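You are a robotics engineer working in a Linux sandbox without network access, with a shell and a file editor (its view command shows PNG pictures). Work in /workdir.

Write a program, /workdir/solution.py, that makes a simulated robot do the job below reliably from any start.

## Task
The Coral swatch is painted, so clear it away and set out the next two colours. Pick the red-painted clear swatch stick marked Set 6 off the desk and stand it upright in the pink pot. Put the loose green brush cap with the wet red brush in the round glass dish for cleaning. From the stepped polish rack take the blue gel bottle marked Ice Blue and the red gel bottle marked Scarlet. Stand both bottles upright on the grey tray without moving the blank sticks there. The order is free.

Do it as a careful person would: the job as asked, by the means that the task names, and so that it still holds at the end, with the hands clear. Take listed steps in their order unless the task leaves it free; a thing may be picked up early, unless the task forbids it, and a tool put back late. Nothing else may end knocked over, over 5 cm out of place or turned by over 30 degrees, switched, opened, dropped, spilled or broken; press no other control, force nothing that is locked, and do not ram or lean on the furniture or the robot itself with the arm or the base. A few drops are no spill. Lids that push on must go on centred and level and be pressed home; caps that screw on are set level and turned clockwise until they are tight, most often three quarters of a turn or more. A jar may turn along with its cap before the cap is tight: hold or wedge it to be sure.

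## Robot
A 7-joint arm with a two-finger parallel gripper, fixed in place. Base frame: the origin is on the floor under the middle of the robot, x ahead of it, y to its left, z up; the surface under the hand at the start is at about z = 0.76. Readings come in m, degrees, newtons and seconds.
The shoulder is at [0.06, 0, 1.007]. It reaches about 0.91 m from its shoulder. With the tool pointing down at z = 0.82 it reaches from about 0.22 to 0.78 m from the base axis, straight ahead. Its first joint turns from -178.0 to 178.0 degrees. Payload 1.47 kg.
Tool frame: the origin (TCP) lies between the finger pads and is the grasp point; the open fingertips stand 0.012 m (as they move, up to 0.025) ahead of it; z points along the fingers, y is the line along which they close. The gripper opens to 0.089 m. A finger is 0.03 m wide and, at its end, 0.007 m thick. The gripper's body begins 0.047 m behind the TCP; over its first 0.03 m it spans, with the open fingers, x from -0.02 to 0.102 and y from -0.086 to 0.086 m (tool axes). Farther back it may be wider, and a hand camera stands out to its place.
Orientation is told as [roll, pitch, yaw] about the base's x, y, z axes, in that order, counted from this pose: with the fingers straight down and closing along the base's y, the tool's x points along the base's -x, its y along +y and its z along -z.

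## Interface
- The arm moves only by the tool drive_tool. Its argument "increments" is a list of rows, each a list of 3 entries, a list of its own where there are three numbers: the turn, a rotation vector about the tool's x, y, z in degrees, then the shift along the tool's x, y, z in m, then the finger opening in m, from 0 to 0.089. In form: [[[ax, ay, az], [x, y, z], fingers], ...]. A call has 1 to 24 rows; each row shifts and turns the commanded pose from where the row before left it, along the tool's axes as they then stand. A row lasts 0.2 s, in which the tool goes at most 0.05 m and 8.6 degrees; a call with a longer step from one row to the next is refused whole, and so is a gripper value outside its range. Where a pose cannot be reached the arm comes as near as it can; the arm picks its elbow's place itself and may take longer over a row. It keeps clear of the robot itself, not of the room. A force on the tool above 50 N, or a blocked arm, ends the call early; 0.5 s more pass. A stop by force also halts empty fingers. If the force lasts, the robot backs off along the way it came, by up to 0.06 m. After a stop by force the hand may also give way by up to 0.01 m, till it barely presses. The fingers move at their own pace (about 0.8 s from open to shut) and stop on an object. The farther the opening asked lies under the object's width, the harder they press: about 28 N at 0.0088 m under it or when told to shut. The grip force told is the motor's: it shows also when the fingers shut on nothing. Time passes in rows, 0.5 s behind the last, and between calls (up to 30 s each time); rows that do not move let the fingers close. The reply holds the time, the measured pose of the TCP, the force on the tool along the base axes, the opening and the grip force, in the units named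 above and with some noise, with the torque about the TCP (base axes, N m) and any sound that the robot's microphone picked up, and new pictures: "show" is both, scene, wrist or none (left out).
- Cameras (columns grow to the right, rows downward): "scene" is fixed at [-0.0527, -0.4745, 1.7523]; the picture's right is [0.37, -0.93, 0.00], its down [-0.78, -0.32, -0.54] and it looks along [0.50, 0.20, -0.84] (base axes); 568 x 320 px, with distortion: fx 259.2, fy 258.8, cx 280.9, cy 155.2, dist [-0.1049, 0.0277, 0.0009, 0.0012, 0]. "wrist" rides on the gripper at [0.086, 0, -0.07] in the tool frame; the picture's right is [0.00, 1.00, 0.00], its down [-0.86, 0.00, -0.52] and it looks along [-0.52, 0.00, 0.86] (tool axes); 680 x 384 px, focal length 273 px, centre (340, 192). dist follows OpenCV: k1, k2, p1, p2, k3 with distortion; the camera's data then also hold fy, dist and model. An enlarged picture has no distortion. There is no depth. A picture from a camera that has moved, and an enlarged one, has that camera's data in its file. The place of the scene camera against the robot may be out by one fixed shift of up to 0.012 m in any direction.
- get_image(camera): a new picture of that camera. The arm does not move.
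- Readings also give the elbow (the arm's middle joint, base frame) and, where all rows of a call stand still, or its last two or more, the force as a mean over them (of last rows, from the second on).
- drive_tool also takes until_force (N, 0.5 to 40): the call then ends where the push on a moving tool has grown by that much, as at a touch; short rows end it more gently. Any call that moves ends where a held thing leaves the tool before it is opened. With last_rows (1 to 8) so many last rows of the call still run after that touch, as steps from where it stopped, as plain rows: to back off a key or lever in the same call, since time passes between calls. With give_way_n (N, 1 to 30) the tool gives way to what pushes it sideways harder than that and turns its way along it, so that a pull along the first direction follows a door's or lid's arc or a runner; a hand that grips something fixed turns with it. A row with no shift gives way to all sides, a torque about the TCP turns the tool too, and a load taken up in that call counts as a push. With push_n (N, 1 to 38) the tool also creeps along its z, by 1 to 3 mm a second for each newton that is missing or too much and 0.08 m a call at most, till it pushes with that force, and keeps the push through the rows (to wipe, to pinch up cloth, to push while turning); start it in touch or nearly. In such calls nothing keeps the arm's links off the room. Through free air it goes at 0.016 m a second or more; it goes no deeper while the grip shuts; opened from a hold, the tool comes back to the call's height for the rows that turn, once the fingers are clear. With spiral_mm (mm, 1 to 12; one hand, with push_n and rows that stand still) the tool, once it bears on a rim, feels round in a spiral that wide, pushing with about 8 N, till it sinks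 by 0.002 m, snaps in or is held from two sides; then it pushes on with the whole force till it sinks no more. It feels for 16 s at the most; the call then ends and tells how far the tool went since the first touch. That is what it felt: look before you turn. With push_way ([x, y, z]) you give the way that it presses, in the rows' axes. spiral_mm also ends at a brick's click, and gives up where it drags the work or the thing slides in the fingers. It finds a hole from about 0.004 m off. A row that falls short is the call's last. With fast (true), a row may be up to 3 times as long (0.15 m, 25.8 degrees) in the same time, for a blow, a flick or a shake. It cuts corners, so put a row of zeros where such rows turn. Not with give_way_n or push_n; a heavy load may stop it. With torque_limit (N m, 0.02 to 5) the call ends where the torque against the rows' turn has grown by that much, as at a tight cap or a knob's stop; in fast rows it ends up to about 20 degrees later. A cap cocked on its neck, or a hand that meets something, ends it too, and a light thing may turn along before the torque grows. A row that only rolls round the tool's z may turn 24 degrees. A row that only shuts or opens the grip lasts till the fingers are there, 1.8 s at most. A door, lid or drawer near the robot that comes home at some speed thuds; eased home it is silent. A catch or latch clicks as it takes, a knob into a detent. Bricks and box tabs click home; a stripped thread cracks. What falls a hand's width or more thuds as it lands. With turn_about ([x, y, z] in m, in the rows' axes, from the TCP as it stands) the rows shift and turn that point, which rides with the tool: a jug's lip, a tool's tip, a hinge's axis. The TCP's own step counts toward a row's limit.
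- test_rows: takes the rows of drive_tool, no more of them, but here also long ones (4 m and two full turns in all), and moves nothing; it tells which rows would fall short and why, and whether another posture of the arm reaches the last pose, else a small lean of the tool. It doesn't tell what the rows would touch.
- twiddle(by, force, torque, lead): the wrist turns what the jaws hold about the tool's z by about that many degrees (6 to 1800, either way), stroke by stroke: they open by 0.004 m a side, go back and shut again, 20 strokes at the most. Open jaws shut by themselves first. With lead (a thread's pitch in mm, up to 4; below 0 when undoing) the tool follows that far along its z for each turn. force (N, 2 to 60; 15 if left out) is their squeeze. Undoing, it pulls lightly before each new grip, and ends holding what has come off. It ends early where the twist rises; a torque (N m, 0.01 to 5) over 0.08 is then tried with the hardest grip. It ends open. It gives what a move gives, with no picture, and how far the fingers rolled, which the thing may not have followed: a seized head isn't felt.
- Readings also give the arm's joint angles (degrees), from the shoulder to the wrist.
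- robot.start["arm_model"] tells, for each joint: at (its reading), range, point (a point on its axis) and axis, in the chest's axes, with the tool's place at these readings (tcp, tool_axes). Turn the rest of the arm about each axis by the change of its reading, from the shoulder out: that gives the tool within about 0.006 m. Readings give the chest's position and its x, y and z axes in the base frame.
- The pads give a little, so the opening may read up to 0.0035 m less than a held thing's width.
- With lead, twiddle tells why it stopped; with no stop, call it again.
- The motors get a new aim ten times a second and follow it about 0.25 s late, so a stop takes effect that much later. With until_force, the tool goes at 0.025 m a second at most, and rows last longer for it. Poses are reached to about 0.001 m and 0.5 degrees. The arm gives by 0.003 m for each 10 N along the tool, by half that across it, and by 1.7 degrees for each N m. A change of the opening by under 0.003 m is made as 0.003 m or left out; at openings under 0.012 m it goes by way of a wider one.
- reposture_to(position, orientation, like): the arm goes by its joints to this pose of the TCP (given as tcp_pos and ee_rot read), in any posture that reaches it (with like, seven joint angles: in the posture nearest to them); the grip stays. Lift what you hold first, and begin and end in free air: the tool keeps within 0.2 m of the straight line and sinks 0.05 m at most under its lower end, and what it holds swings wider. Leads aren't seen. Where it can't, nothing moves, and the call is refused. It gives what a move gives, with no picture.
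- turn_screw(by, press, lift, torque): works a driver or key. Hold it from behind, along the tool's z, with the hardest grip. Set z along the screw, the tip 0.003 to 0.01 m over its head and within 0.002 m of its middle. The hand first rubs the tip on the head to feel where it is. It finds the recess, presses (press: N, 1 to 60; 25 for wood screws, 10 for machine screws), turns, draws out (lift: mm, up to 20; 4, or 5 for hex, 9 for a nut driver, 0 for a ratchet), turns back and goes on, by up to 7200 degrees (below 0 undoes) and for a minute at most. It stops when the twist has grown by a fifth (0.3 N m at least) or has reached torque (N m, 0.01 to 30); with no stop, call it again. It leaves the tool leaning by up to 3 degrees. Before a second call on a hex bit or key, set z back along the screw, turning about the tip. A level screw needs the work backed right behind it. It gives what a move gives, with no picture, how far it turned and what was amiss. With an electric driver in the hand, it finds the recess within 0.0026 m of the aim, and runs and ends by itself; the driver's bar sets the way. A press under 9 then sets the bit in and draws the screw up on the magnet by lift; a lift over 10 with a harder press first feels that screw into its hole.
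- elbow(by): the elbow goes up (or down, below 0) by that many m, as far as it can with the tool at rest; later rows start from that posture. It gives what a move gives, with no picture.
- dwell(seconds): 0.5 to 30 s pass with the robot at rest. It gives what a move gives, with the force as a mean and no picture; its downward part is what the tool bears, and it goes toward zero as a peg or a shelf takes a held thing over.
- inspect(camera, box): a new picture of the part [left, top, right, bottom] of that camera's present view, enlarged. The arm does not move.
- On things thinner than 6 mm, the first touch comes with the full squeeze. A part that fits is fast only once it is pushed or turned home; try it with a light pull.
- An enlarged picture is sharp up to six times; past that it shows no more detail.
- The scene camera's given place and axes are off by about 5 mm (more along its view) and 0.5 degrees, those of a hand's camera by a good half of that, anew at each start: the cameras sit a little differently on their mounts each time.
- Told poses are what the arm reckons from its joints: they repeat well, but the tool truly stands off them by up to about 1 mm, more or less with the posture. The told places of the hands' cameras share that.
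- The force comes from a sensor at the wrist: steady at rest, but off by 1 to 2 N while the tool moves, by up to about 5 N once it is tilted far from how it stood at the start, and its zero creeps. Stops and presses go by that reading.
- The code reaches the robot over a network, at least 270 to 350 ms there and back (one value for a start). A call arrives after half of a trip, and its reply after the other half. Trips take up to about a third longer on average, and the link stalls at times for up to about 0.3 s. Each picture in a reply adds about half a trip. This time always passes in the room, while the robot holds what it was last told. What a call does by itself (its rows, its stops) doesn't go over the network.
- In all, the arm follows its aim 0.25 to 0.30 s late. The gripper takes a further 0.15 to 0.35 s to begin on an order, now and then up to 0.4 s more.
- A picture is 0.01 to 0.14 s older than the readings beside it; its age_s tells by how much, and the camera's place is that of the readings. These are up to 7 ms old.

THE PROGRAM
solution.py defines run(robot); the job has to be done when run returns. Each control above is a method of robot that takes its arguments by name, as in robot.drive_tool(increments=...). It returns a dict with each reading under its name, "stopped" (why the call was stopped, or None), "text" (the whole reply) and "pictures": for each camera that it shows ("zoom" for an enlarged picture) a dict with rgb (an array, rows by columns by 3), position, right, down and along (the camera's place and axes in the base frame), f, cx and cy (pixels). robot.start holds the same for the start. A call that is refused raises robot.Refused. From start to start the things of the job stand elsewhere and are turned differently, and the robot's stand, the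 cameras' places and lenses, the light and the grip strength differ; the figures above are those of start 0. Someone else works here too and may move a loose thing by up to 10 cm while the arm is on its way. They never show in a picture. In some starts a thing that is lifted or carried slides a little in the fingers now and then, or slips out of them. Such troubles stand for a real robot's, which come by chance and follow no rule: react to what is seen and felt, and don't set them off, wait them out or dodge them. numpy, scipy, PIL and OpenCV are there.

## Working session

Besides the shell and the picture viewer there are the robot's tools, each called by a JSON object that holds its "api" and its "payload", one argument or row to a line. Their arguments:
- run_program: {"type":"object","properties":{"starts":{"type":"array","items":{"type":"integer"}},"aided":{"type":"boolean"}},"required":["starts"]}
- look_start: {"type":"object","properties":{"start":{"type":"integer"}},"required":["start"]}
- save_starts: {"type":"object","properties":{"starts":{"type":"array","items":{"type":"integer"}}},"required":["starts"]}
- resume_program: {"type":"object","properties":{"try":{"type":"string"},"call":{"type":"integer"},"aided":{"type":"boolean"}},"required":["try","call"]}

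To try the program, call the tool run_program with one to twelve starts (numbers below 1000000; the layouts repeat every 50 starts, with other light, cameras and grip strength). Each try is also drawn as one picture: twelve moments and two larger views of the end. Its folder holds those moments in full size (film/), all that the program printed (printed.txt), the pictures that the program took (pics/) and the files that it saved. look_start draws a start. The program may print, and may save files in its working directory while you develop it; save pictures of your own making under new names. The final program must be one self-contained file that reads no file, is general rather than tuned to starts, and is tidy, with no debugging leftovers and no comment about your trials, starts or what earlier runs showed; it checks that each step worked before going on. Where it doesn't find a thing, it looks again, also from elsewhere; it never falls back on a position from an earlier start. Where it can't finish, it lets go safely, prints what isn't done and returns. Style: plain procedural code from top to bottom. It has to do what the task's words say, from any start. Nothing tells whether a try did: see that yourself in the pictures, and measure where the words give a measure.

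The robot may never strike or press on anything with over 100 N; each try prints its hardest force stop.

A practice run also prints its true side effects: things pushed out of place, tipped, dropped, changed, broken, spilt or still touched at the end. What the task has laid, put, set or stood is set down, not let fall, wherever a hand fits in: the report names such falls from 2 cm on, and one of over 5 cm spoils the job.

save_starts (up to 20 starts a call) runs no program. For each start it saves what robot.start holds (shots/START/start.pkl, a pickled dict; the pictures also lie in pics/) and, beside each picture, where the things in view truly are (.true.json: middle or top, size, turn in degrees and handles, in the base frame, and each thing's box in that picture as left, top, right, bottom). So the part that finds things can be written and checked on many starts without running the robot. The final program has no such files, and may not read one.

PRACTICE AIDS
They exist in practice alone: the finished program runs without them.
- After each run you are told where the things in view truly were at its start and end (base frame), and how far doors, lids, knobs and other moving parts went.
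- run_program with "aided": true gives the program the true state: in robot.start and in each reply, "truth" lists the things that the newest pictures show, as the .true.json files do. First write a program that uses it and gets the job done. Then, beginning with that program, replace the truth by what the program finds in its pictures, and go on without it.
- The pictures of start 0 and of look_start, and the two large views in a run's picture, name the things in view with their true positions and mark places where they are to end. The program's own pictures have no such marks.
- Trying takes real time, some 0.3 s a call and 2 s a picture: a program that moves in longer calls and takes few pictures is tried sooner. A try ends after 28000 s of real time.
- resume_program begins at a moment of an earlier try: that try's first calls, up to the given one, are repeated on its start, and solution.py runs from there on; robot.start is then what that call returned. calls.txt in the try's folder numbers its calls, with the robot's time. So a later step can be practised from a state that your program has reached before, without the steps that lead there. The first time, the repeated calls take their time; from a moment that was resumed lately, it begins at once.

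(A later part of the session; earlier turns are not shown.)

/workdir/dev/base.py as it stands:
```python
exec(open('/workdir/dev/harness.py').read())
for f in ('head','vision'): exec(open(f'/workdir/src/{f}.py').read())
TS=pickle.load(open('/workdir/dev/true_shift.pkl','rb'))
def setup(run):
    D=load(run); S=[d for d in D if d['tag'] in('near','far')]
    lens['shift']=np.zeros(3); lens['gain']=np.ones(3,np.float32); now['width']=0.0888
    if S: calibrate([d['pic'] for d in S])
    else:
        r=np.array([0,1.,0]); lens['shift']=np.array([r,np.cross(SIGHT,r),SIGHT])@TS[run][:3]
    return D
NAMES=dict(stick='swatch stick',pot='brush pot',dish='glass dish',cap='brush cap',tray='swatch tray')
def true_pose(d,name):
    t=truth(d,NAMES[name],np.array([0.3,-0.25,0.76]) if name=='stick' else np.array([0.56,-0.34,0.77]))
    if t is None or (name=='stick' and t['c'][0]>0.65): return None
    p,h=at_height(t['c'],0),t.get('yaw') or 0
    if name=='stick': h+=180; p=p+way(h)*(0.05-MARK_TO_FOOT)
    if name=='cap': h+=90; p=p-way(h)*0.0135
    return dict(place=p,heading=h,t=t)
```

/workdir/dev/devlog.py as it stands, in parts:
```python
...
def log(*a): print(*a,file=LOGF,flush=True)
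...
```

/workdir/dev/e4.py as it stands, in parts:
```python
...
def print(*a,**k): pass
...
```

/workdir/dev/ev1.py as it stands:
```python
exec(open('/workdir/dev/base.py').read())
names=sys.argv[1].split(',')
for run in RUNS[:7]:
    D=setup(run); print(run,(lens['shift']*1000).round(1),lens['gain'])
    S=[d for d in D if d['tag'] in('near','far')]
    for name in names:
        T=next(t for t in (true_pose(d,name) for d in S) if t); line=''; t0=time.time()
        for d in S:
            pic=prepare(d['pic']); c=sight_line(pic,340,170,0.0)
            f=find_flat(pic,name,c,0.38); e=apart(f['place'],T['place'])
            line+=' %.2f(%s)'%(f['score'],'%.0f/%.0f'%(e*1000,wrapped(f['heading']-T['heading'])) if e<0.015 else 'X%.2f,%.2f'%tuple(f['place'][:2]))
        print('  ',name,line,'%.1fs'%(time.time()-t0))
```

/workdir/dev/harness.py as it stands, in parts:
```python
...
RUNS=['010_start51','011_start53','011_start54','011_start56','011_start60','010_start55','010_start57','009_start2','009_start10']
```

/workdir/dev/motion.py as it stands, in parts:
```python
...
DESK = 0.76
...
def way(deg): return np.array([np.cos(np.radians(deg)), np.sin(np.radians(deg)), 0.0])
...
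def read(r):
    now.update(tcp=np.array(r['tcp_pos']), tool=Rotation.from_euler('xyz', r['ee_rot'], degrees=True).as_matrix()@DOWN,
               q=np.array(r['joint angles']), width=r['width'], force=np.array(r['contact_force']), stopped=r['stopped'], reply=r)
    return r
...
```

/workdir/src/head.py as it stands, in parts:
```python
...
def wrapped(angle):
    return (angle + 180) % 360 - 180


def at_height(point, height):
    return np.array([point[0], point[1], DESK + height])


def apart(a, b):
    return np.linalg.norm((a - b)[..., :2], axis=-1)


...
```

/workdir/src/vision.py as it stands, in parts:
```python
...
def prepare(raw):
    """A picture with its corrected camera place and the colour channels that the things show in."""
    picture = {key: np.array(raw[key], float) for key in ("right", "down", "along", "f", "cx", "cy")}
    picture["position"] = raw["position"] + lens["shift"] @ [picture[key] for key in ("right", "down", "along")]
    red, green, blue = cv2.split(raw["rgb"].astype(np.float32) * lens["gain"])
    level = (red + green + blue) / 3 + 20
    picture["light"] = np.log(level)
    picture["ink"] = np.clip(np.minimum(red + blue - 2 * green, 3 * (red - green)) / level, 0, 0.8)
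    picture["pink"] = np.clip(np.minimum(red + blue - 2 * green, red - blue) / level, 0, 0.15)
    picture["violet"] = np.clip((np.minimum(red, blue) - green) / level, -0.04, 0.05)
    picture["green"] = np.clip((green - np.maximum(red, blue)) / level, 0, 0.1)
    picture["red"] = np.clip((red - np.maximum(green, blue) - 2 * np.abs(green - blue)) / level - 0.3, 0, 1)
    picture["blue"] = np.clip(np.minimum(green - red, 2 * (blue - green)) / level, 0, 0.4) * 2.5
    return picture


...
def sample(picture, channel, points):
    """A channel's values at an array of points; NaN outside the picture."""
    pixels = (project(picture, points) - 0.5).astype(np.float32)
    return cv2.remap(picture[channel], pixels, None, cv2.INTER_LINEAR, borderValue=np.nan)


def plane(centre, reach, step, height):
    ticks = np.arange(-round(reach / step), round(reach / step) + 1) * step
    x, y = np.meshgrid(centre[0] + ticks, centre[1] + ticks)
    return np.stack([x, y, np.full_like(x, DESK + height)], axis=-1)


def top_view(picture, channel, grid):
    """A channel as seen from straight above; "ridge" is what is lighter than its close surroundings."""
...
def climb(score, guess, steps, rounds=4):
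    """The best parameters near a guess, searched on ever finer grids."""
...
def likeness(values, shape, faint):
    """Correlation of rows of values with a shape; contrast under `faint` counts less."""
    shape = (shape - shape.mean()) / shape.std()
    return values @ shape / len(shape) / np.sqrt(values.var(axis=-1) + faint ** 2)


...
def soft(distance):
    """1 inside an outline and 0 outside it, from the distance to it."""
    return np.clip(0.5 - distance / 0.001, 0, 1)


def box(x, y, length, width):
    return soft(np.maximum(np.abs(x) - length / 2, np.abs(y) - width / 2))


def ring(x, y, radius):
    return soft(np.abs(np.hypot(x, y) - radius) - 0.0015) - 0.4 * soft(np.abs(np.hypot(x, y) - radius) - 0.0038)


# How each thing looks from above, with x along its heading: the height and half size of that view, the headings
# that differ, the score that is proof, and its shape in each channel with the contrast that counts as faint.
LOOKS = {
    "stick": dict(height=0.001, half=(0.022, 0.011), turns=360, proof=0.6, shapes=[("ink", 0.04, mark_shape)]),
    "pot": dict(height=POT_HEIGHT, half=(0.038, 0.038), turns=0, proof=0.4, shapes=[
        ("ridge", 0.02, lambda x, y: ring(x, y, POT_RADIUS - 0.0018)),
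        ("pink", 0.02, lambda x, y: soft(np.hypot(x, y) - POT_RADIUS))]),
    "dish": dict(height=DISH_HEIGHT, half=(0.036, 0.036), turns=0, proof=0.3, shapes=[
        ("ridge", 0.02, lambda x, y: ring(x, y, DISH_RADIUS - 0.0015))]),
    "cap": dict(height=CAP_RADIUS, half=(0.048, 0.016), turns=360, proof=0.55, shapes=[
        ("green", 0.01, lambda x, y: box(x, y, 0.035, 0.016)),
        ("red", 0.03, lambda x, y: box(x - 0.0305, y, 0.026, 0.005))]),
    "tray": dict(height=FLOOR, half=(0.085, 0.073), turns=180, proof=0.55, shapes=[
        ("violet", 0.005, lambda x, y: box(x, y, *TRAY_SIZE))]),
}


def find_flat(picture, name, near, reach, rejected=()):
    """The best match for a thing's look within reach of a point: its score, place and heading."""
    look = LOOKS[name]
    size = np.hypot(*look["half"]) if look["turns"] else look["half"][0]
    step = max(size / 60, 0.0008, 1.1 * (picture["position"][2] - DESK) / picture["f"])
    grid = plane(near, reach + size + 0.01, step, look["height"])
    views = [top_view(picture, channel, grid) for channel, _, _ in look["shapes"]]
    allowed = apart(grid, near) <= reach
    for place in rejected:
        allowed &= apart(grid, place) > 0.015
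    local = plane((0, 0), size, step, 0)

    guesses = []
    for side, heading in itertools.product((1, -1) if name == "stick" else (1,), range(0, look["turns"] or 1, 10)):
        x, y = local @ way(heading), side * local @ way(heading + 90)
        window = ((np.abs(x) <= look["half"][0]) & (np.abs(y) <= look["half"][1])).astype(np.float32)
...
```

View /workdir/dev/a.png

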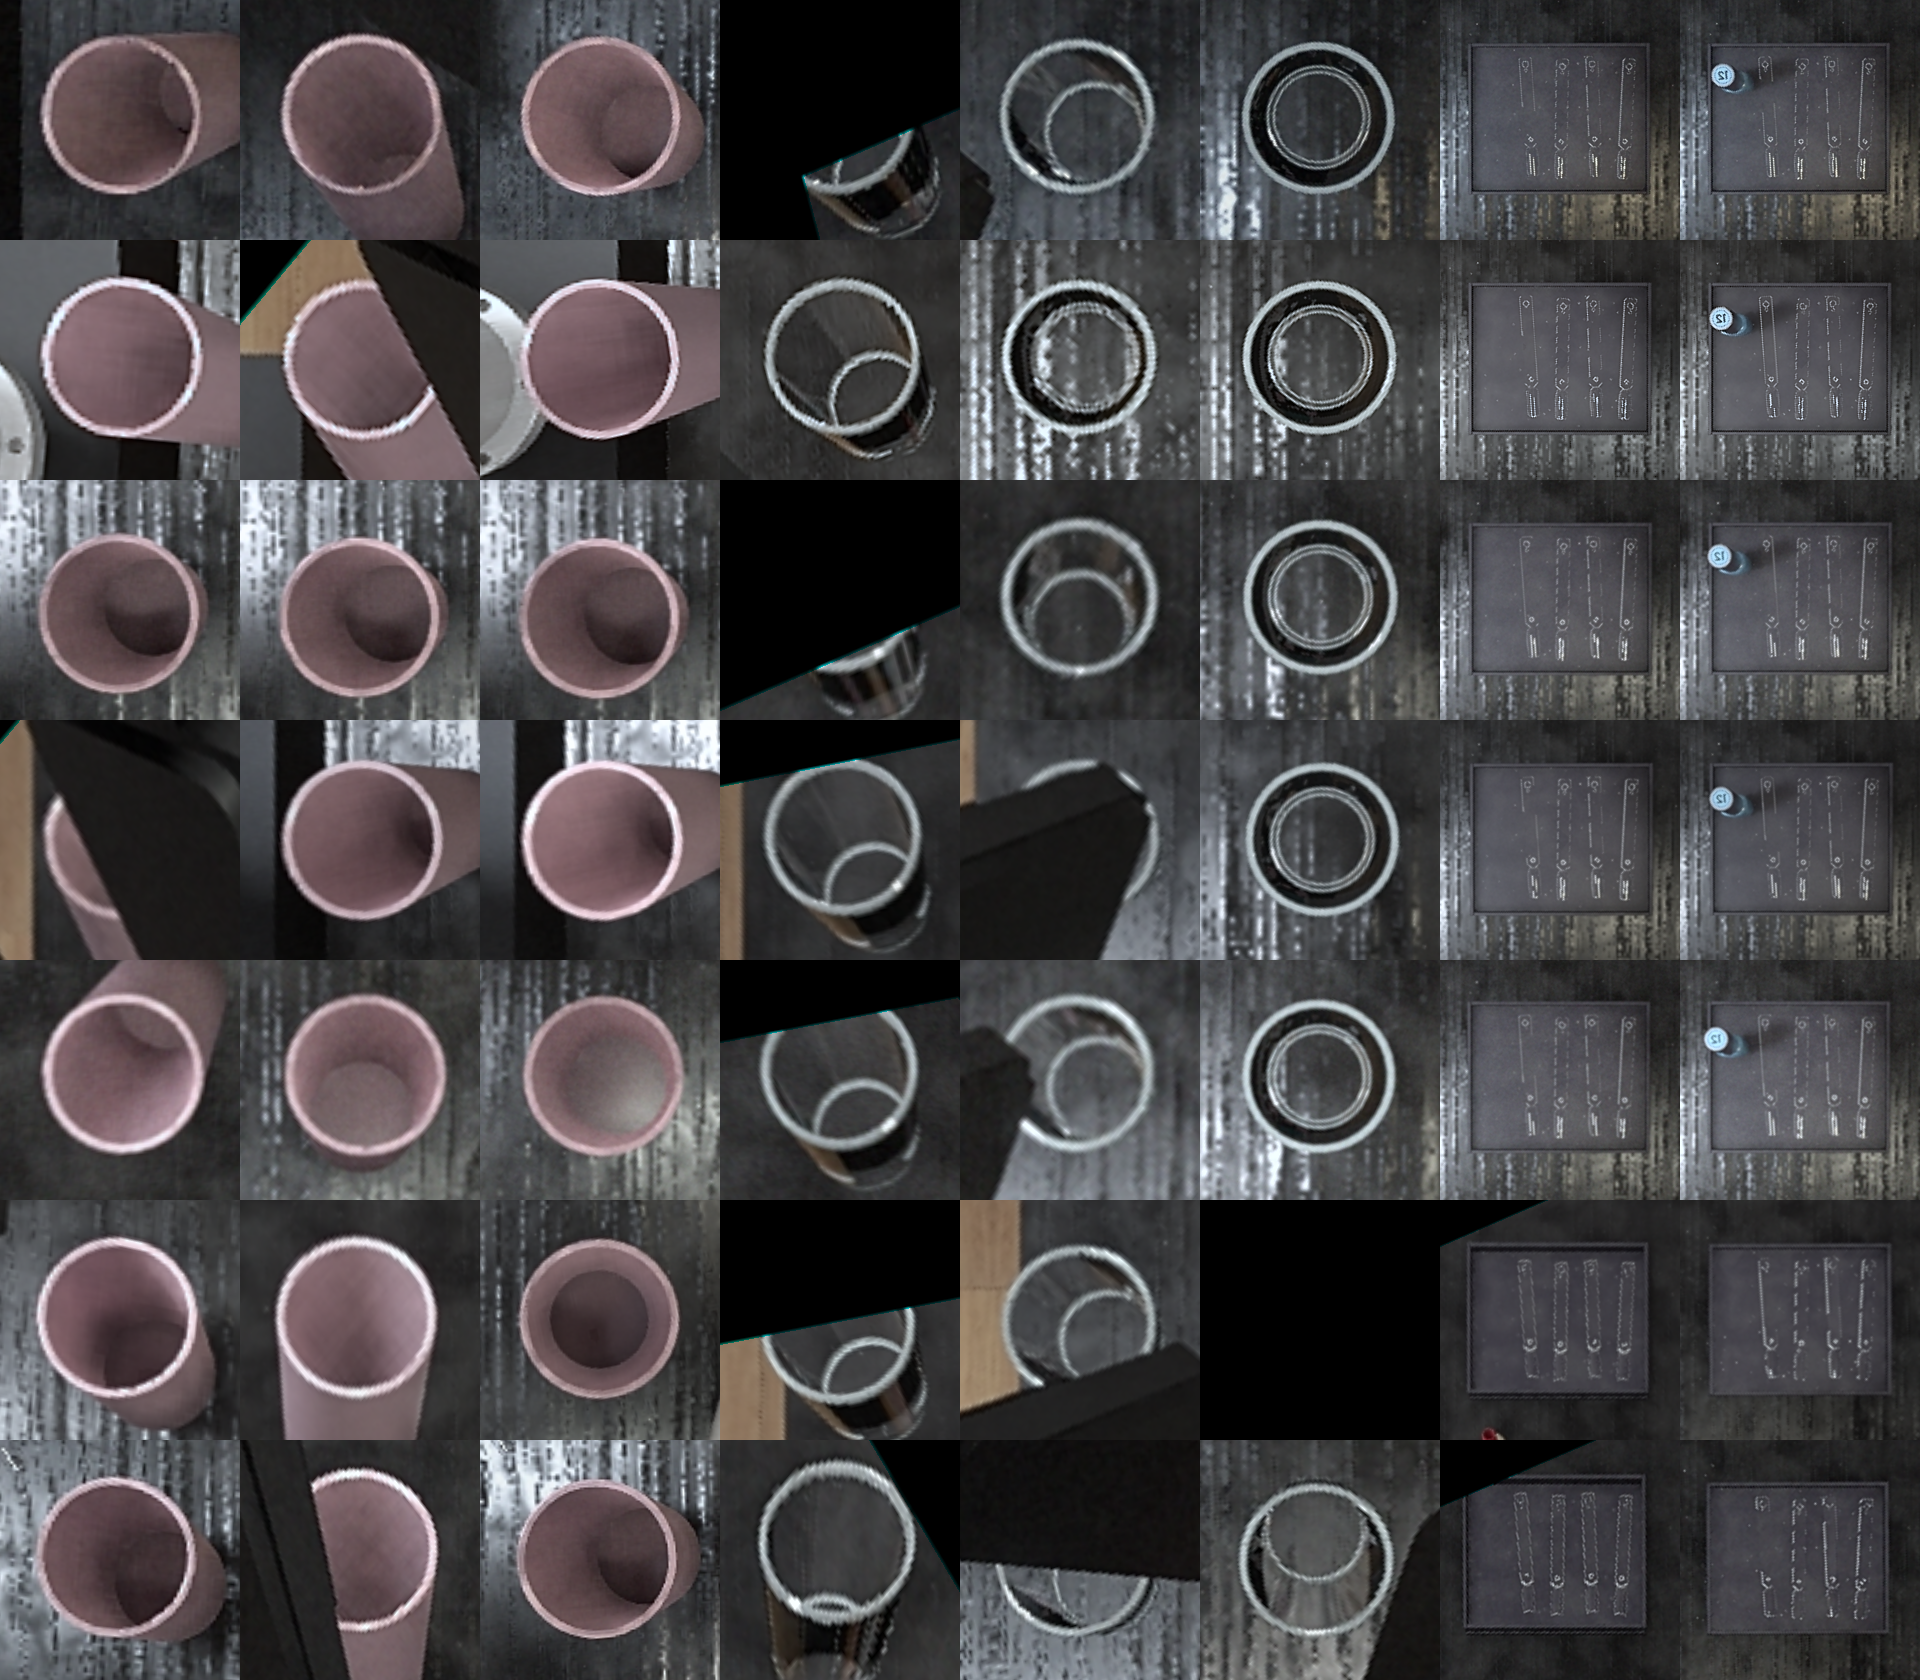

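```bash
cd /workdir; cat > dev/c7.py <<'E'
exec(open('/workdir/dev/base.py').read())
rows=[]
for run in RUNS[:7]:
    D=setup(run); row=[]
    S=[d for d in D if d['tag'] in('near','far')]
    for d in [S[-1],S[1]]+([d for d in D if d['tag']=='tray']+[S[-2]])[:1]:
        c=cv2.GaussianBlur(d['pic']['rgb'].astype(np.float32)*lens['gain'],(0,0),1.5); r,g,b=cv2.split(c); l=(r+g+b)/3+20
        row.append(cv2.resize(np.dstack([128+(b-g)/l*900,128+0*l,128+(r-g)/l*1800]),None,fx=.75,fy=.75))
        if d is S[-1]:
            pic=prepare(d['pic']); pic['c']=c; T=true_pose(d,'tray'); v=sample(pic,'c',plane(T['place'],0.05,0.002,0.004)).reshape(-1,3); print(run,np.median(v,0), np.percentile((v[:,0]-v[:,1])/(v.mean(1)+20),[10,50,90]),np.percentile((v[:,2]-v[:,0])/(v.mean(1)+20),[10,50,90]))
    rows.append(np.hstack(row))
cv2.imwrite('/workdir/dev/a.png',np.vstack(rows).clip(0,255).astype(np.uint8))
E
python dev/c7.py
```

```text
010_start51 [67.1244 66.1185 72.6296] [-0.0015  0.0108  0.0212] [0.0409 0.0642 0.0779]
011_start53 [77.1397 75.2839 81.7995] [0.0094 0.0183 0.0253] [0.039  0.0487 0.0573]
011_start54 [76.0541 74.3964 80.9373] [0.0042 0.0151 0.0247] [0.0392 0.0524 0.0623]
011_start56 [71.9159 70.3707 76.7401] [0.0056 0.0157 0.0224] [0.0381 0.0539 0.063 ]
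011_start60 [85.235  83.4241 90.5341] [0.0025 0.0156 0.0252] [0.0385 0.0518 0.0621]
010_start55 [73.485  71.8772 78.3566] [0.0052 0.0161 0.0222] [0.0404 0.0527 0.0616]
010_start57 [69.0265 67.7574 73.8434] [0.0045 0.0138 0.0232] [0.0396 0.0538 0.0645]
```

View /workdir/dev/a.png

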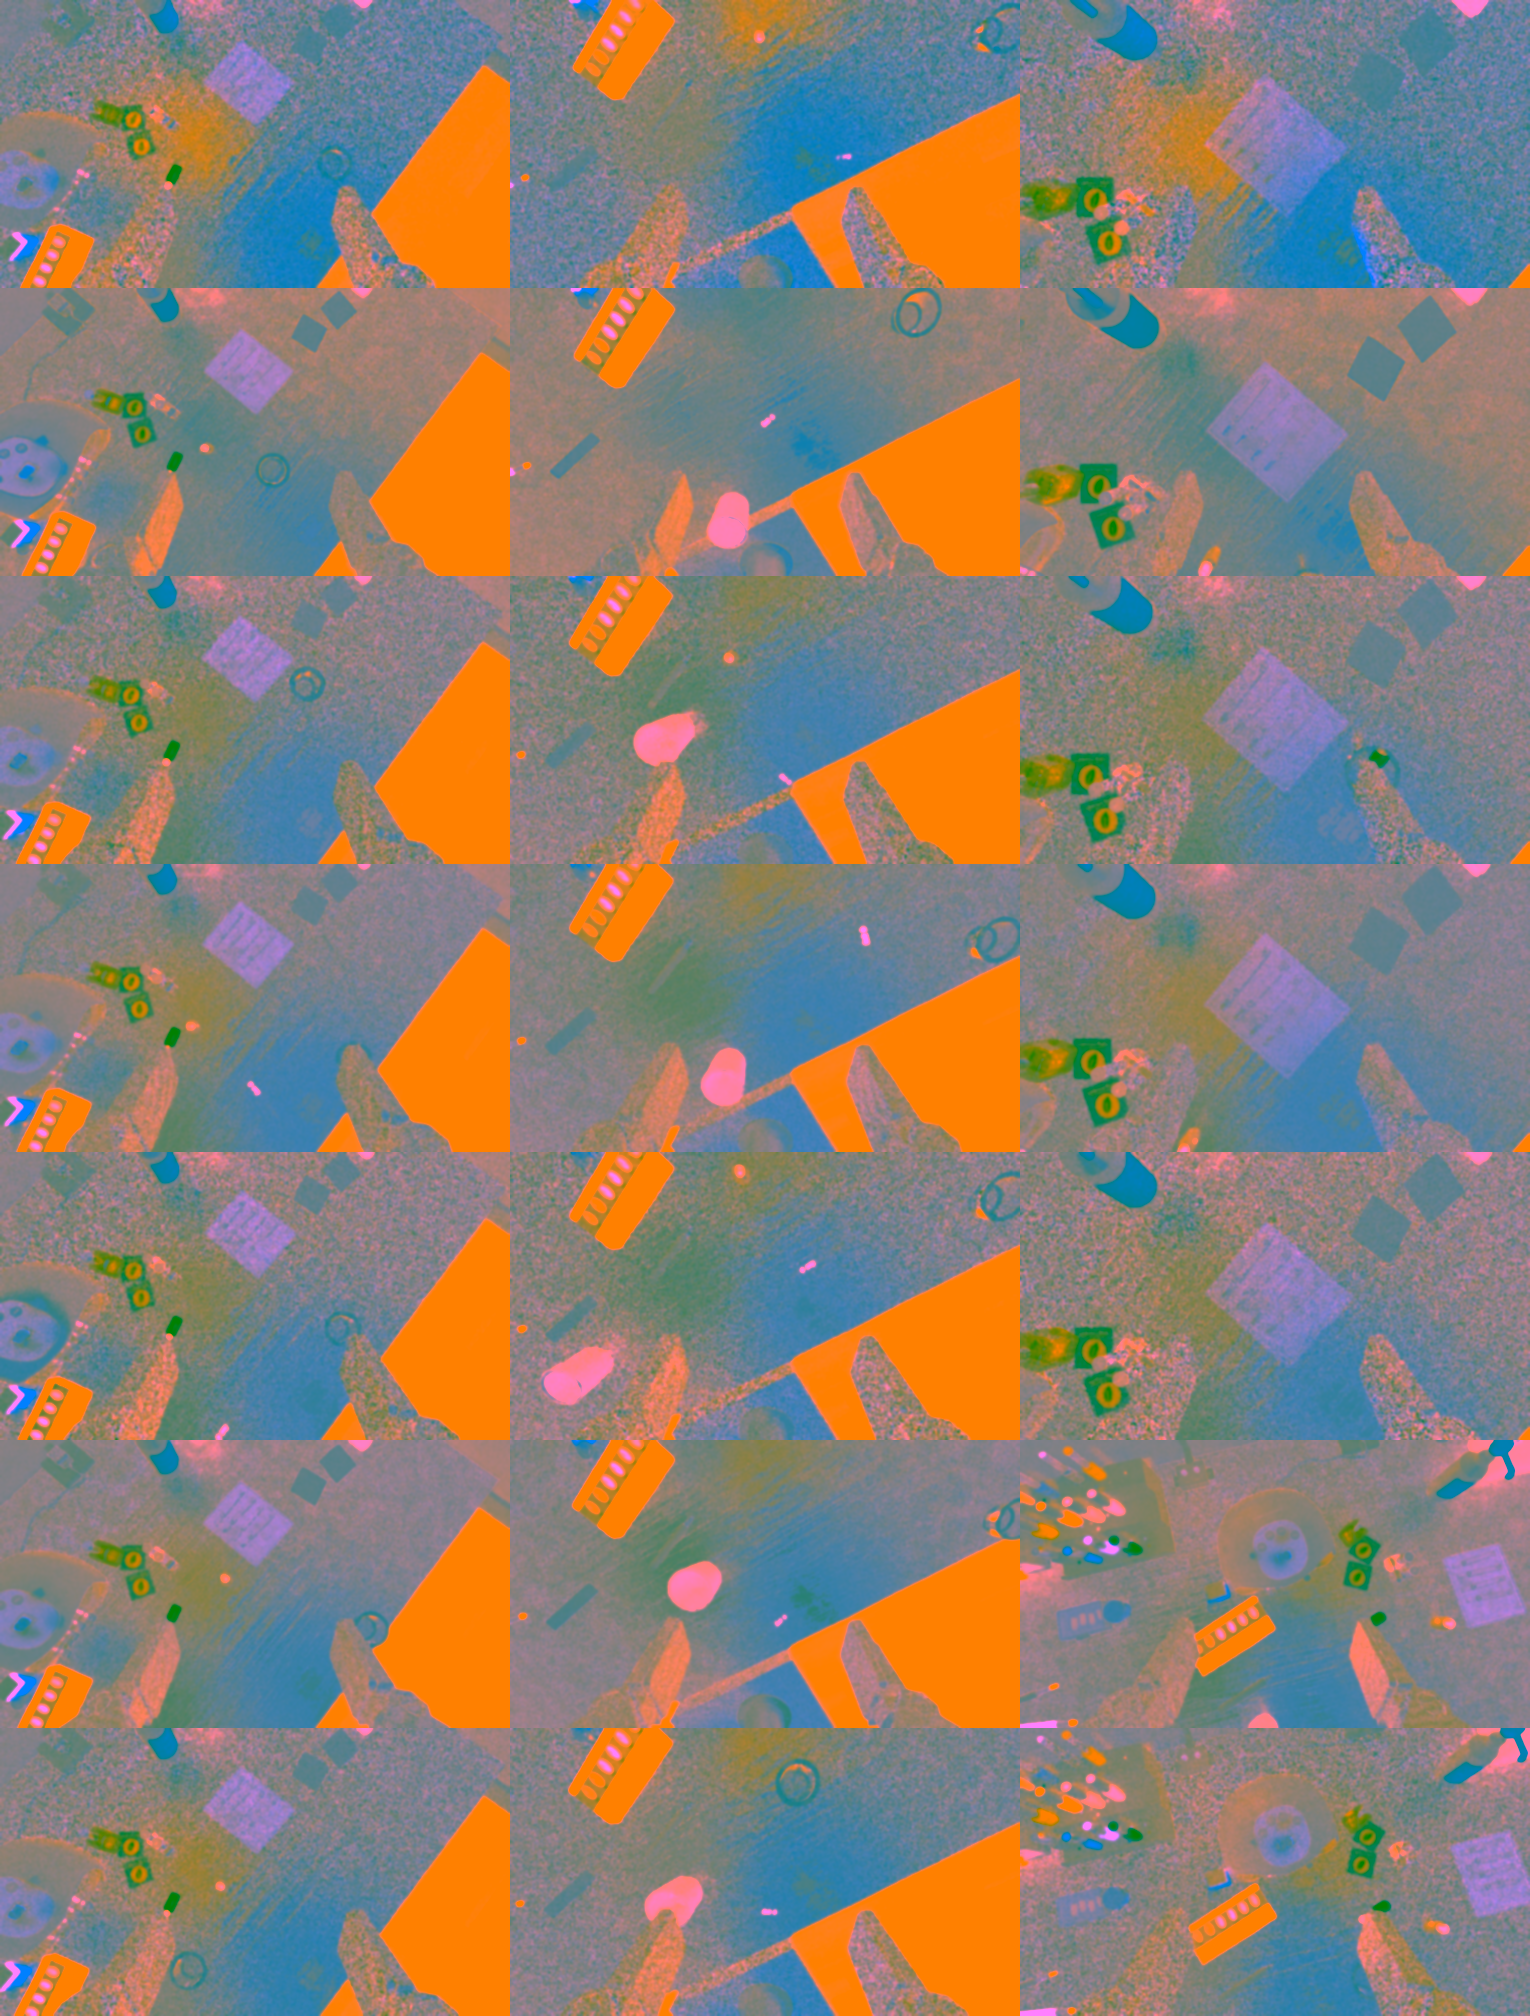

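```bash
cd /workdir; python - <<'E'
import re
s=open('src/vision.py').read()
a=s.index('    picture["light"] = np.log(level)'); b=s.index('    return picture\n')
s=s[:a]+'''    tint = cv2.GaussianBlur(np.minimum(red + blue - 2 * green, 2 * (blue - green)) / level, (0, 0), 1.5)
    picture["light"] = np.log(level)
    picture["ink"] = np.clip(np.minimum(red - green, 4 * (blue - green)) / level, 0, 0.6)
    picture["pink"] = np.clip(np.minimum(red + blue - 2 * green, 2 * (red - blue)) / level, 0, 0.15)
    picture["violet"] = np.clip(np.minimum(tint, 0.22 - tint), 0.01, 0.07)
    picture["green"] = np.clip((green - np.maximum(red, blue)) / level, 0, 0.1)
    picture["red"] = np.clip((red - np.maximum(green, blue) - 2 * np.abs(green - blue)) / level - 0.3, 0, 1)
    picture["blue"] = np.clip(np.minimum(green - red, 2 * (blue - green)) / level, 0, 0.4) * 2.5
'''+s[b:]
a=s.index('def box(')
s=s[:a]+'''def box(x, y, length, width):
    return soft(np.maximum(np.abs(x) - length / 2, np.abs(y) - width / 2))


def rim_look(radius, height, proof, *more):
    shapes = [("ridge", 0.02, lambda x, y: soft(np.abs(np.hypot(x, y) - radius + 0.0016) - 0.0016)), *more]
    return dict(height=height, size=radius + 0.005, turns=0, proof=proof, shapes=shapes,
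                window=lambda x, y: np.abs(np.hypot(x, y) - radius + 0.0016) < 0.005)


# How each thing looks from above, with x along its heading: the height, size and window of that view, the headings
# that differ, the score that is proof, and its shape in each channel with the contrast that counts as faint.
LOOKS = {
    "stick": dict(height=0.001, size=0.025, turns=360, proof=0.6, window=lambda x, y: box(x, y, 0.044, 0.022),
                  shapes=[("ink", 0.03, mark_shape)]),
    "pot": rim_look(POT_RADIUS, POT_HEIGHT, 0.35, ("pink", 0.02, lambda x, y: soft(np.hypot(x, y) - POT_RADIUS))),
    "dish": rim_look(DISH_RADIUS, DISH_HEIGHT, 0.5),
    "cap": dict(height=CAP_RADIUS, size=0.05, turns=360, proof=0.55, window=lambda x, y: box(x - 0.012, y, 0.074, 0.03),
                shapes=[("green", 0.01, lambda x, y: box(x, y, 0.035, 0.016)),
                        ("red", 0.03, lambda x, y: box(x - 0.0305, y, 0.026, 0.005))]),
    "tray": dict(height=FLOOR, size=0.11, turns=180, proof=0.65, window=lambda x, y: box(x, y, *(TRAY_SIZE + 0.03)),
                 shapes=[("violet", 0.005, lambda x, y: box(x, y, *TRAY_SIZE))]),
}


def peaks(response, count):
    """The indices of a map's highest local maxima."""
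    rows, columns = np.nonzero(response == cv2.dilate(response, np.ones((9, 9))))
    best = np.argsort(-response[rows, columns])[:count]
    return list(zip(rows[best], columns[best]))


def find_flat(picture, name, near, reach, rejected=()):
    """The best match for a thing's look within reach of a point: its score, place and heading."""
    look = LOOKS[name]
    step = max(look["size"] / 60, 0.0008, 1.1 * (picture["position"][2] - DESK) / picture["f"])
    grid = plane(near, reach + look["size"] + 0.01, step, look["height"])
    views = [top_view(picture, channel, grid) for channel, _, _ in look["shapes"]]
    allowed = apart(grid, near) <= reach
    for place in rejected:
        allowed &= apart(grid, place) > 0.02
    local = plane((0, 0), look["size"], step, 0)
    around = (len(local),) * 2
    spreads = [np.sqrt(cv2.blur(view ** 2, around) - cv2.blur(view, around) ** 2 + faint ** 2)
               for view, (_, faint, _) in zip(views, look["shapes"])]

    guesses = []
    for side, heading in itertools.product((1, -1) if name == "stick" else (1,), range(0, look["turns"] or 1, 10)):
        x, y = local @ way(heading), side * local @ way(heading + 90)
        window = look["window"](x, y) > 0.5
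        kernels = [(shape(x, y) - shape(x, y)[window].mean()) * window for _, _, shape in look["shapes"]]
        response = np.min([cv2.filter2D(view, -1, kernel / np.linalg.norm(kernel)) / spread
                           for view, kernel, spread in zip(views, kernels, spreads)], axis=0)
        response = np.where(allowed, response, np.float32(-np.inf))
        best = [np.unravel_index(response.argmax(), response.shape)] if look["turns"] else peaks(response, 5)
        guesses += [(response[index], side, [*grid[index][:2], heading]) for index in best]

    x, y = local[look["window"](local[..., 0], local[..., 1]) > 0.5][:, :2].T

    def score(poses, side):
        cos, sin, _ = way(poses[:, 2:]).transpose(2, 0, 1)
        columns = ((poses[:, :1] + cos * x - sin * y * side - grid[0, 0, 0]) / step).astype(np.float32)
        rows = ((poses[:, 1:2] + sin * x + cos * y * side - grid[0, 0, 1]) / step).astype(np.float32)
        return np.min([likeness(cv2.remap(view, columns, rows, cv2.INTER_LINEAR), shape(x, y), faint)
                       for view, (_, faint, shape) in zip(views, look["shapes"])], axis=0)

    steps = [step / 2, step / 2, 2.5 if look["turns"] else 0]
    fits = [climb(lambda poses: score(poses, side), np.array(pose), steps, 3)
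            for _, side, pose in sorted(guesses, reverse=True)[:5]]
    fit, pose = max(fits, key=lambda found: found[0])
    return dict(score=fit, place=at_height(pose, 0), heading=pose[2])


'''
open('src/vision.py','w').write(s)
E
sed -i "s/    if name=='cap': h+=90/    if name=='tray': h-=90\n    if name=='cap': h+=90/" dev/base.py
sed -i 's/c,0.38)/c,0.36)/' dev/ev1.py
python dev/ev1.py stick,pot,dish,cap,tray
cat > dev/ev2.py <<'E'
exec(open('/workdir/dev/base.py').read())
TAGS=dict(stick=['stick','stickz','stickhover','stickhoverz'],pot=['pot','pothover','pothoverz','endpot','endpotz'],dish=['dish','dishz','dishhover','dishhoverz','enddish','enddishz'],cap=['cap','capz','caphover','caphoverz'],tray=['tray','trayz','bluetrayhover','endtrayz'])
res={}
for run in RUNS:
    for d in setup(run):
        for name,tags in TAGS.items():
            if d['tag'] in tags and name in sys.argv[1]:
                T=true_pose(d,name)
                if T is None: continue
                f=find_flat(prepare(d['pic']),name,T['place']+[0.004,-0.003,0],0.015 if d['tag'][-1]=='z' else 0.12); e=(f['place']-T['place'])*1000
                h=wrapped(f['heading']-T['heading']); h=(h+90)%180-90 if name=='tray' else h*bool(LOOKS[name]['turns'])
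                res.setdefault((name,d['tag']),[]).append('%.2f(%.1f/%.0f)'%(f['score'],np.hypot(*e[:2]),h))
for k,v in res.items(): print(*k,*v[:12])
E
python dev/ev2.py stick,pot,dish,cap,tray
```

```text
010_start51 [ 0.5 -2.4 -1.4] [0.992  1.0104 0.9978]
   stick  0.77(2/0) 0.59(3/-1) 0.54(X0.51,-0.28) 0.51(X0.54,0.32) 0.63(X0.71,-0.05) 0.57(X0.63,-0.04) 0.38(X0.69,-0.42) 6.1s
   pot  0.16(X0.17,-0.28) 0.17(X0.59,-0.10) 0.62(2/99) 0.56(4/99) 0.18(X0.64,-0.05) 0.20(X0.63,-0.11) 0.15(X0.48,-0.23) 0.8s
   dish  0.34(X0.16,-0.27) 0.27(X0.13,-0.19) 0.30(X0.28,0.10) 0.29(X0.29,0.06) 0.31(X1.00,0.19) 0.29(X0.94,-0.42) 0.57(2/35) 0.5s
   cap  0.71(2/0) 0.19(X0.62,-0.15) 0.20(X0.49,-0.25) 0.08(X0.64,0.03) 0.29(X1.02,0.12) 0.23(X0.69,-0.09) 0.41(11/-14) 5.7s
   tray  0.56(X-0.04,-0.10) 0.41(X0.07,-0.10) 0.37(X0.28,0.09) 0.56(X0.30,0.07) 0.47(X0.85,0.51) 0.52(X0.76,-0.21) 0.73(5/-180) 2.3s
011_start53 [-0.5 -2.1 -6.8] [0.9291 0.9993 1.0835]
   stick  0.80(1/0) 0.81(2/1) 0.77(3/1) 0.51(X0.54,0.32) 0.65(X0.71,-0.05) 0.58(X0.52,-0.44) 0.38(X0.53,-0.41) 5.2s
   pot  0.25(1/140) 0.35(1/140) 0.40(1/140) 0.37(2/140) 0.19(X0.85,0.36) 0.21(X0.62,-0.08) 0.15(X0.51,-0.83) 0.8s
   dish  0.47(1/162) 0.53(2/162) 0.27(X0.20,-0.03) 0.29(X0.26,-0.01) 0.28(X0.72,0.22) 0.30(X0.94,-0.42) 0.63(1/162) 0.5s
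   cap  0.68(0/3) 0.11(X0.11,-0.29) 0.27(X0.64,-0.12) 0.13(X0.62,0.01) 0.29(X1.01,0.21) 0.24(X0.89,0.14) 0.21(X0.56,-0.37) 5.7s
   tray  0.49(X0.24,0.02) 0.55(X0.20,-0.02) 0.54(X0.21,-0.04) 0.50(X0.23,-0.07) 0.37(X0.87,0.51) 0.53(X0.77,-0.20) 0.77(5/-180) 2.2s
011_start54 [ 0.9 -1.   2.4] [0.9771 0.9906 1.034 ]
   stick  0.75(2/-0) 0.74(2/0) 0.74(3/0) 0.47(X0.55,0.31) 0.61(X0.71,-0.05) 0.57(X0.63,-0.04) 0.31(X0.55,-0.33) 5.9s
   pot  0.21(X0.39,-0.09) 0.51(1/-96) 0.60(1/-96) 0.43(3/-96) 0.20(X0.84,0.46) 0.21(X0.61,-0.04) 0.13(X0.66,-0.24) 0.8s
   dish  0.37(X0.16,-0.27) 0.30(X0.42,-0.03) 0.29(X0.46,-0.12) 0.28(X0.17,0.26) 0.28(X0.62,-0.09) 0.28(X0.84,-0.25) 0.57(1/-7) 0.5s
   cap  0.68(3/-3) 0.20(X0.48,-0.14) 0.17(X0.51,-0.19) 0.00(X0.35,-0.12) 0.19(X1.02,0.15) 0.25(X0.65,-0.15) 0.31(10/-22) 5.6s
   tray  0.53(X-0.03,-0.10) 0.42(X0.42,0.00) 0.47(X0.39,-0.03) 0.56(X0.43,-0.07) 0.39(X0.86,0.51) 0.54(X0.76,-0.21) 0.72(6/-180) 2.3s
011_start56 [-0.9  1.2  2.5] [0.9843 0.9999 1.0162]
   stick  0.71(2/0) 0.79(3/1) 0.52(X0.62,-0.05) 0.37(X0.55,0.31) 0.58(X0.71,-0.05) 0.56(X0.63,-0.04) 0.80(2/2) 6.1s
   pot  0.19(1/81) 0.48(1/81) 0.45(0/81) 0.21(1/81) 0.19(X0.85,0.46) 0.20(X0.63,-0.08) 0.14(X0.55,-0.43) 0.9s
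   dish  0.39(X0.16,-0.27) 0.27(X0.12,-0.01) 0.29(X0.47,-0.11) 0.30(X0.27,-0.09) 0.28(X0.63,-0.10) 0.30(X0.73,0.14) 0.42(4/-130) 0.5s
   cap  0.68(2/-6) 0.07(X0.62,-0.15) 0.07(X0.63,-0.08) 0.00(X0.33,-0.12) 0.23(X1.02,0.15) 0.37(3/-4) 0.41(X0.57,-0.36) 5.6s
   tray  0.64(X-0.04,-0.10) 0.48(X0.27,-0.03) 0.47(X0.27,-0.07) 0.48(X0.01,0.13) 0.42(X0.86,0.51) 0.53(X0.76,-0.20) 0.71(6/-180) 2.0s
011_start60 [-2.1  0.3  4.8] [0.9574 1.0047 1.0415]
   stick  0.78(2/0) 0.78(3/1) 0.75(4/-2) 0.42(X0.20,0.19) 0.61(X0.71,-0.05) 0.57(X0.63,-0.04) 0.80(3/-0) 6.3s
   pot  0.16(X0.18,-0.27) 0.22(X0.42,0.12) 0.41(3/-160) 0.61(4/-160) 0.18(X0.84,0.35) 0.21(X0.62,-0.09) 0.17(X0.51,-0.30) 0.8s
   dish  0.37(X0.16,-0.27) 0.26(X0.12,-0.01) 0.28(X0.40,0.22) 0.29(X0.18,0.26) 0.33(X0.64,-0.10) 0.29(X0.72,-0.12) 0.56(3/-14) 0.5s
   cap  0.68(4/-5) 0.21(X0.57,-0.21) 0.15(X0.57,-0.26) 0.00(X0.36,-0.12) 0.22(X1.02,0.15) 0.60(1/0) 0.22(8/30) 5.7s
   tray  0.55(X-0.04,-0.10) 0.44(X0.17,0.08) 0.47(X0.38,0.22) 0.41(X0.38,0.17) 0.42(X0.86,0.51) 0.51(X0.76,-0.21) 0.72(9/-180) 2.3s
010_start55 [ 0.1  0.8 -4. ] [0.97   1.0226 1.0092]
   stick  0.74(1/-2) 0.71(2/2) 0.54(X0.63,-0.05) 0.51(X0.54,0.32) 0.59(X0.71,-0.05) 0.57(X0.63,-0.04) 0.38(X0.53,-0.47) 4.9s
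   pot  0.39(3/173) 0.64(1/173) 0.56(3/173) 0.31(3/173) 0.19(X0.88,0.16) 0.21(X0.62,-0.08) 0.15(X0.21,-0.46) 0.8s
   dish  0.34(X0.16,-0.26) 0.28(X0.42,-0.06) 0.29(X0.43,-0.04) 0.28(X0.19,0.26) 0.30(X0.86,0.49) 0.29(X0.72,-0.11) 0.55(1/-142) 0.5s
   cap  0.69(2/-7) 0.04(X0.62,-0.15) 0.19(X0.64,-0.16) 0.00(X0.44,-0.09) 0.28(X1.00,0.15) 0.24(X0.89,0.14) 0.10(X0.55,-0.51) 5.7s
   tray  0.63(X-0.03,-0.09) 0.53(X0.16,0.09) 0.51(X0.41,-0.08) 0.48(X0.41,-0.12) 0.43(X0.86,0.51) 0.53(X0.76,-0.20) 0.71(5/-180) 2.0s
010_start57 [-0.4  1.2  5.7] [0.9767 1.0086 1.0158]
   stick  0.79(3/-1) 0.78(4/-2) 0.79(6/0) 0.38(X0.53,0.30) 0.64(X0.71,-0.05) 0.55(X0.63,-0.04) 0.42(X0.52,-0.43) 6.3s
   pot  0.16(X0.41,-0.03) 0.31(1/81) 0.63(2/81) 0.25(5/81) 0.19(X0.84,0.35) 0.21(X0.52,-0.29) 0.14(X0.70,-0.62) 0.8s
   dish  0.67(4/-96) 0.58(3/-96) 0.43(X0.37,-0.03) 0.31(X0.39,-0.07) 0.29(X0.63,-0.10) 0.43(4/-96) 0.52(2/-96) 0.5s
   cap  0.72(2/0) 0.08(X0.66,-0.04) 0.11(X0.62,-0.08) 0.14(X0.64,0.04) 0.27(X1.01,0.21) 0.44(5/-1) 0.22(X0.48,-0.43) 5.4s
   tray  0.52(X-0.04,-0.10) 0.35(X0.37,0.02) 0.47(X0.39,-0.03) 0.45(X0.40,-0.07) 0.43(X0.86,0.50) 0.53(X0.76,-0.20) 0.74(6/-180) 2.1s
pot pot 0.73(2.2/0) 0.47(1.4/0) 0.68(1.1/-0) 0.67(1.3/-0) 0.67(1.0/-0) 0.66(0.4/-0) 0.66(1.1/-0) 0.65(1.3/-0) 0.53(1.1/0) 0.49(1.1/0) 0.73(2.3/-0) 0.75(1.0/0)
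stick stick 0.89(0.9/0) 0.93(1.5/0) 0.89(1.8/0) 0.87(1.4/-1) 0.87(1.5/-0) 0.87(1.3/-1) 0.87(1.7/-1) 0.87(1.5/-0) 0.88(1.5/1) 0.89(2.3/0) 0.88(1.5/0) 0.90(1.2/0)
stick stickz 0.95(0.9/0) 0.96(1.5/0) 0.96(1.8/0) 0.95(1.3/-0) 0.95(1.6/-1) 0.95(1.3/-1) 0.95(1.6/-1) 0.95(1.4/-1) 0.95(1.6/0) 0.95(2.3/0) 0.95(1.4/0) 0.96(1.2/0)
stick stickhover 0.90(0.5/0) 0.93(1.6/0) 0.92(0.8/0) 0.92(2.3/-0) 0.91(2.1/-0) 0.91(2.2/-1) 0.92(2.1/-0) 0.91(2.2/-1) 0.92(1.8/1) 0.91(2.3/0) 0.91(0.2/0) 0.86(1.0/0)
stick stickhoverz 0.95(0.5/0) 0.96(1.6/0) 0.96(0.7/0) 0.96(2.3/-0) 0.96(2.1/-0) 0.96(2.2/-0) 0.96(2.1/-0) 0.96(2.3/-1) 0.96(1.9/0) 0.95(2.4/-0) 0.96(0.2/0) 0.90(1.0/0)
pot pothover 0.63(2.0/0) 0.49(1.9/0) 0.61(1.3/0) 0.60(2.7/-0) 0.54(0.6/-0)
pot pothoverz 0.69(2.5/0) 0.61(1.3/0) 0.67(0.5/0) 0.69(2.0/-0) 0.64(1.1/-0)
dish dish 0.71(1.0/0) 0.56(1.5/0) 0.64(1.5/-0) 0.69(0.8/-0) 0.73(2.0/-0) 0.81(1.6/-0) 0.53(0.7/-0)
dish dishz 0.70(1.1/0) 0.54(1.2/0) 0.57(1.1/-0) 0.62(0.5/-0) 0.66(2.1/-0) 0.76(1.3/-0) 0.50(1.1/-0)
cap cap 0.86(1.9/-2) 0.81(1.6/-2) 0.84(1.0/-2) 0.83(0.5/-3) 0.83(2.2/-2) 0.84(0.2/-2) 0.87(1.7/-2)
cap capz 0.92(0.8/0) 0.92(0.7/1) 0.90(0.8/0) 0.90(1.7/1) 0.89(2.4/-2) 0.91(1.5/0) 0.90(1.4/-2)
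cap caphover 0.76(3.2/1) 0.77(4.9/1) 0.76(3.6/1) 0.77(2.9/2) 0.73(5.0/-3) 0.76(4.5/1) 0.81(5.7/0)
cap caphoverz 0.80(2.4/1) 0.84(3.3/0) 0.82(5.3/0) 0.81(2.4/1) 0.81(3.5/1) 0.80(3.8/0) 0.84(5.9/0)
dish dishhover 0.22(78.0/0) 0.24(73.6/0) 0.23(82.0/-0) 0.27(76.2/-0) 0.25(83.8/-0) 0.25(64.6/-0) 0.23(78.8/-0)
dish dishhoverz 0.18(7.0/0) 0.19(5.2/0) 0.20(6.6/-0) 0.20(8.4/-0) 0.17(18.7/-0) 0.15(6.5/-0) 0.16(4.7/-0)
tray tray 0.69(9.7/-0) 0.63(9.9/0) 0.81(6.6/-0) 0.77(7.1/0) 0.72(9.2/-1) 0.66(8.4/0) 0.73(8.3/-1) 0.69(8.9/0) 0.71(10.0/0) 0.67(9.4/0) 0.64(7.5/-0) 0.58(7.3/-1)
tray trayz 0.70(9.8/0) 0.65(9.8/0) 0.78(7.8/0) 0.75(8.6/0) 0.73(9.5/0) 0.69(9.0/0) 0.73(8.3/-0) 0.69(9.0/0) 0.72(10.9/0) 0.69(9.7/0) 0.62(8.3/0) 0.58(8.3/0)
tray bluetrayhover 0.40(29.2/82) 0.58(26.8/83) 0.51(25.1/-90) 0.51(29.3/84) 0.50(21.4/-90) 0.40(23.3/-90) 0.43(21.5/-90)
tray endtrayz 0.68(9.7/0) 0.72(6.9/0) 0.68(8.1/0) 0.68(8.5/0) 0.69(8.3/0)
dish enddish 0.72(1.6/0) 0.49(0.5/0) 0.61(1.4/-0) 0.64(0.7/-0) 0.69(1.7/-0)
dish enddishz 0.66(1.2/0) 0.49(1.0/0) 0.54(1.1/-0) 0.58(0.5/-0) 0.62(2.1/-0)
pot endpot 0.71(2.0/0) 0.43(1.1/0) 0.69(2.0/-0) 0.52(1.1/0) 0.71(2.4/-0)
pot endpotz 0.73(1.9/0) 0.57(0.4/0) 0.65(1.8/-0) 0.55(1.6/0) 0.72(2.2/-0)
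```

```bash
cd /workdir; cat > dev/c8.py <<'E'
exec(open('/workdir/dev/base.py').read())
rows=[]
for run in ['010_start51','011_start53','011_start60','011_start56']:
    D=setup(run); d=[d for d in D if d['tag']=='trayz'][run[-1]=='3']
    pic=prepare(d['pic']); pic['c']=d['pic']['rgb'].astype(np.float32)*lens['gain']; T=true_pose(d,'tray'); print(T['t'])
    G=plane(T['place'],0.09,0.0004,0.004)
    a=np.nan_to_num(sample(pic,'c',G))[:,:,::-1]*1.8
    v=top_view(pic,'violet',G)*3500; l=top_view(pic,'light',G); r=128+(cv2.GaussianBlur(l,(0,0),1)-cv2.medianBlur((l*45).astype(np.uint8),15)/45)*500
    for k in range(0,451,25): cv2.line(a,(k,222),(k,228),(0,255,255)); cv2.line(a,(222,k),(228,k),(0,255,255))
    rows.append(np.vstack([a,np.dstack([v]*3),np.dstack([r]*3)]))
cv2.imwrite('/workdir/dev/a.png',np.hstack(rows).clip(0,255).astype(np.uint8))
E
python dev/c8.py
```

```text
{'name': 'swatch tray', 'centre': [0.58, -0.595, 0.764], 'size': [0.125, 0.15, 0.008], 'yaw': -90.0, 'tilt': 0, 'foot_top_z': [0.76, 0.768], 'c': array([ 0.58 , -0.595,  0.764])}
{'name': 'swatch tray', 'centre': [0.58, -0.595, 0.764], 'size': [0.125, 0.15, 0.008], 'yaw': -90.0, 'tilt': 0, 'foot_top_z': [0.76, 0.768], 'c': array([ 0.58 , -0.595,  0.764])}
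{'name': 'swatch tray', 'centre': [0.58, -0.595, 0.764], 'size': [0.125, 0.15, 0.008], 'yaw': -90.0, 'tilt': 0, 'foot_top_z': [0.76, 0.768], 'c': array([ 0.58 , -0.595,  0.764])}
{'name': 'swatch tray', 'centre': [0.58, -0.595, 0.764], 'size': [0.125, 0.15, 0.008], 'yaw': -90.0, 'tilt': 0, 'foot_top_z': [0.76, 0.768], 'c': array([ 0.58 , -0.595,  0.764])}
```

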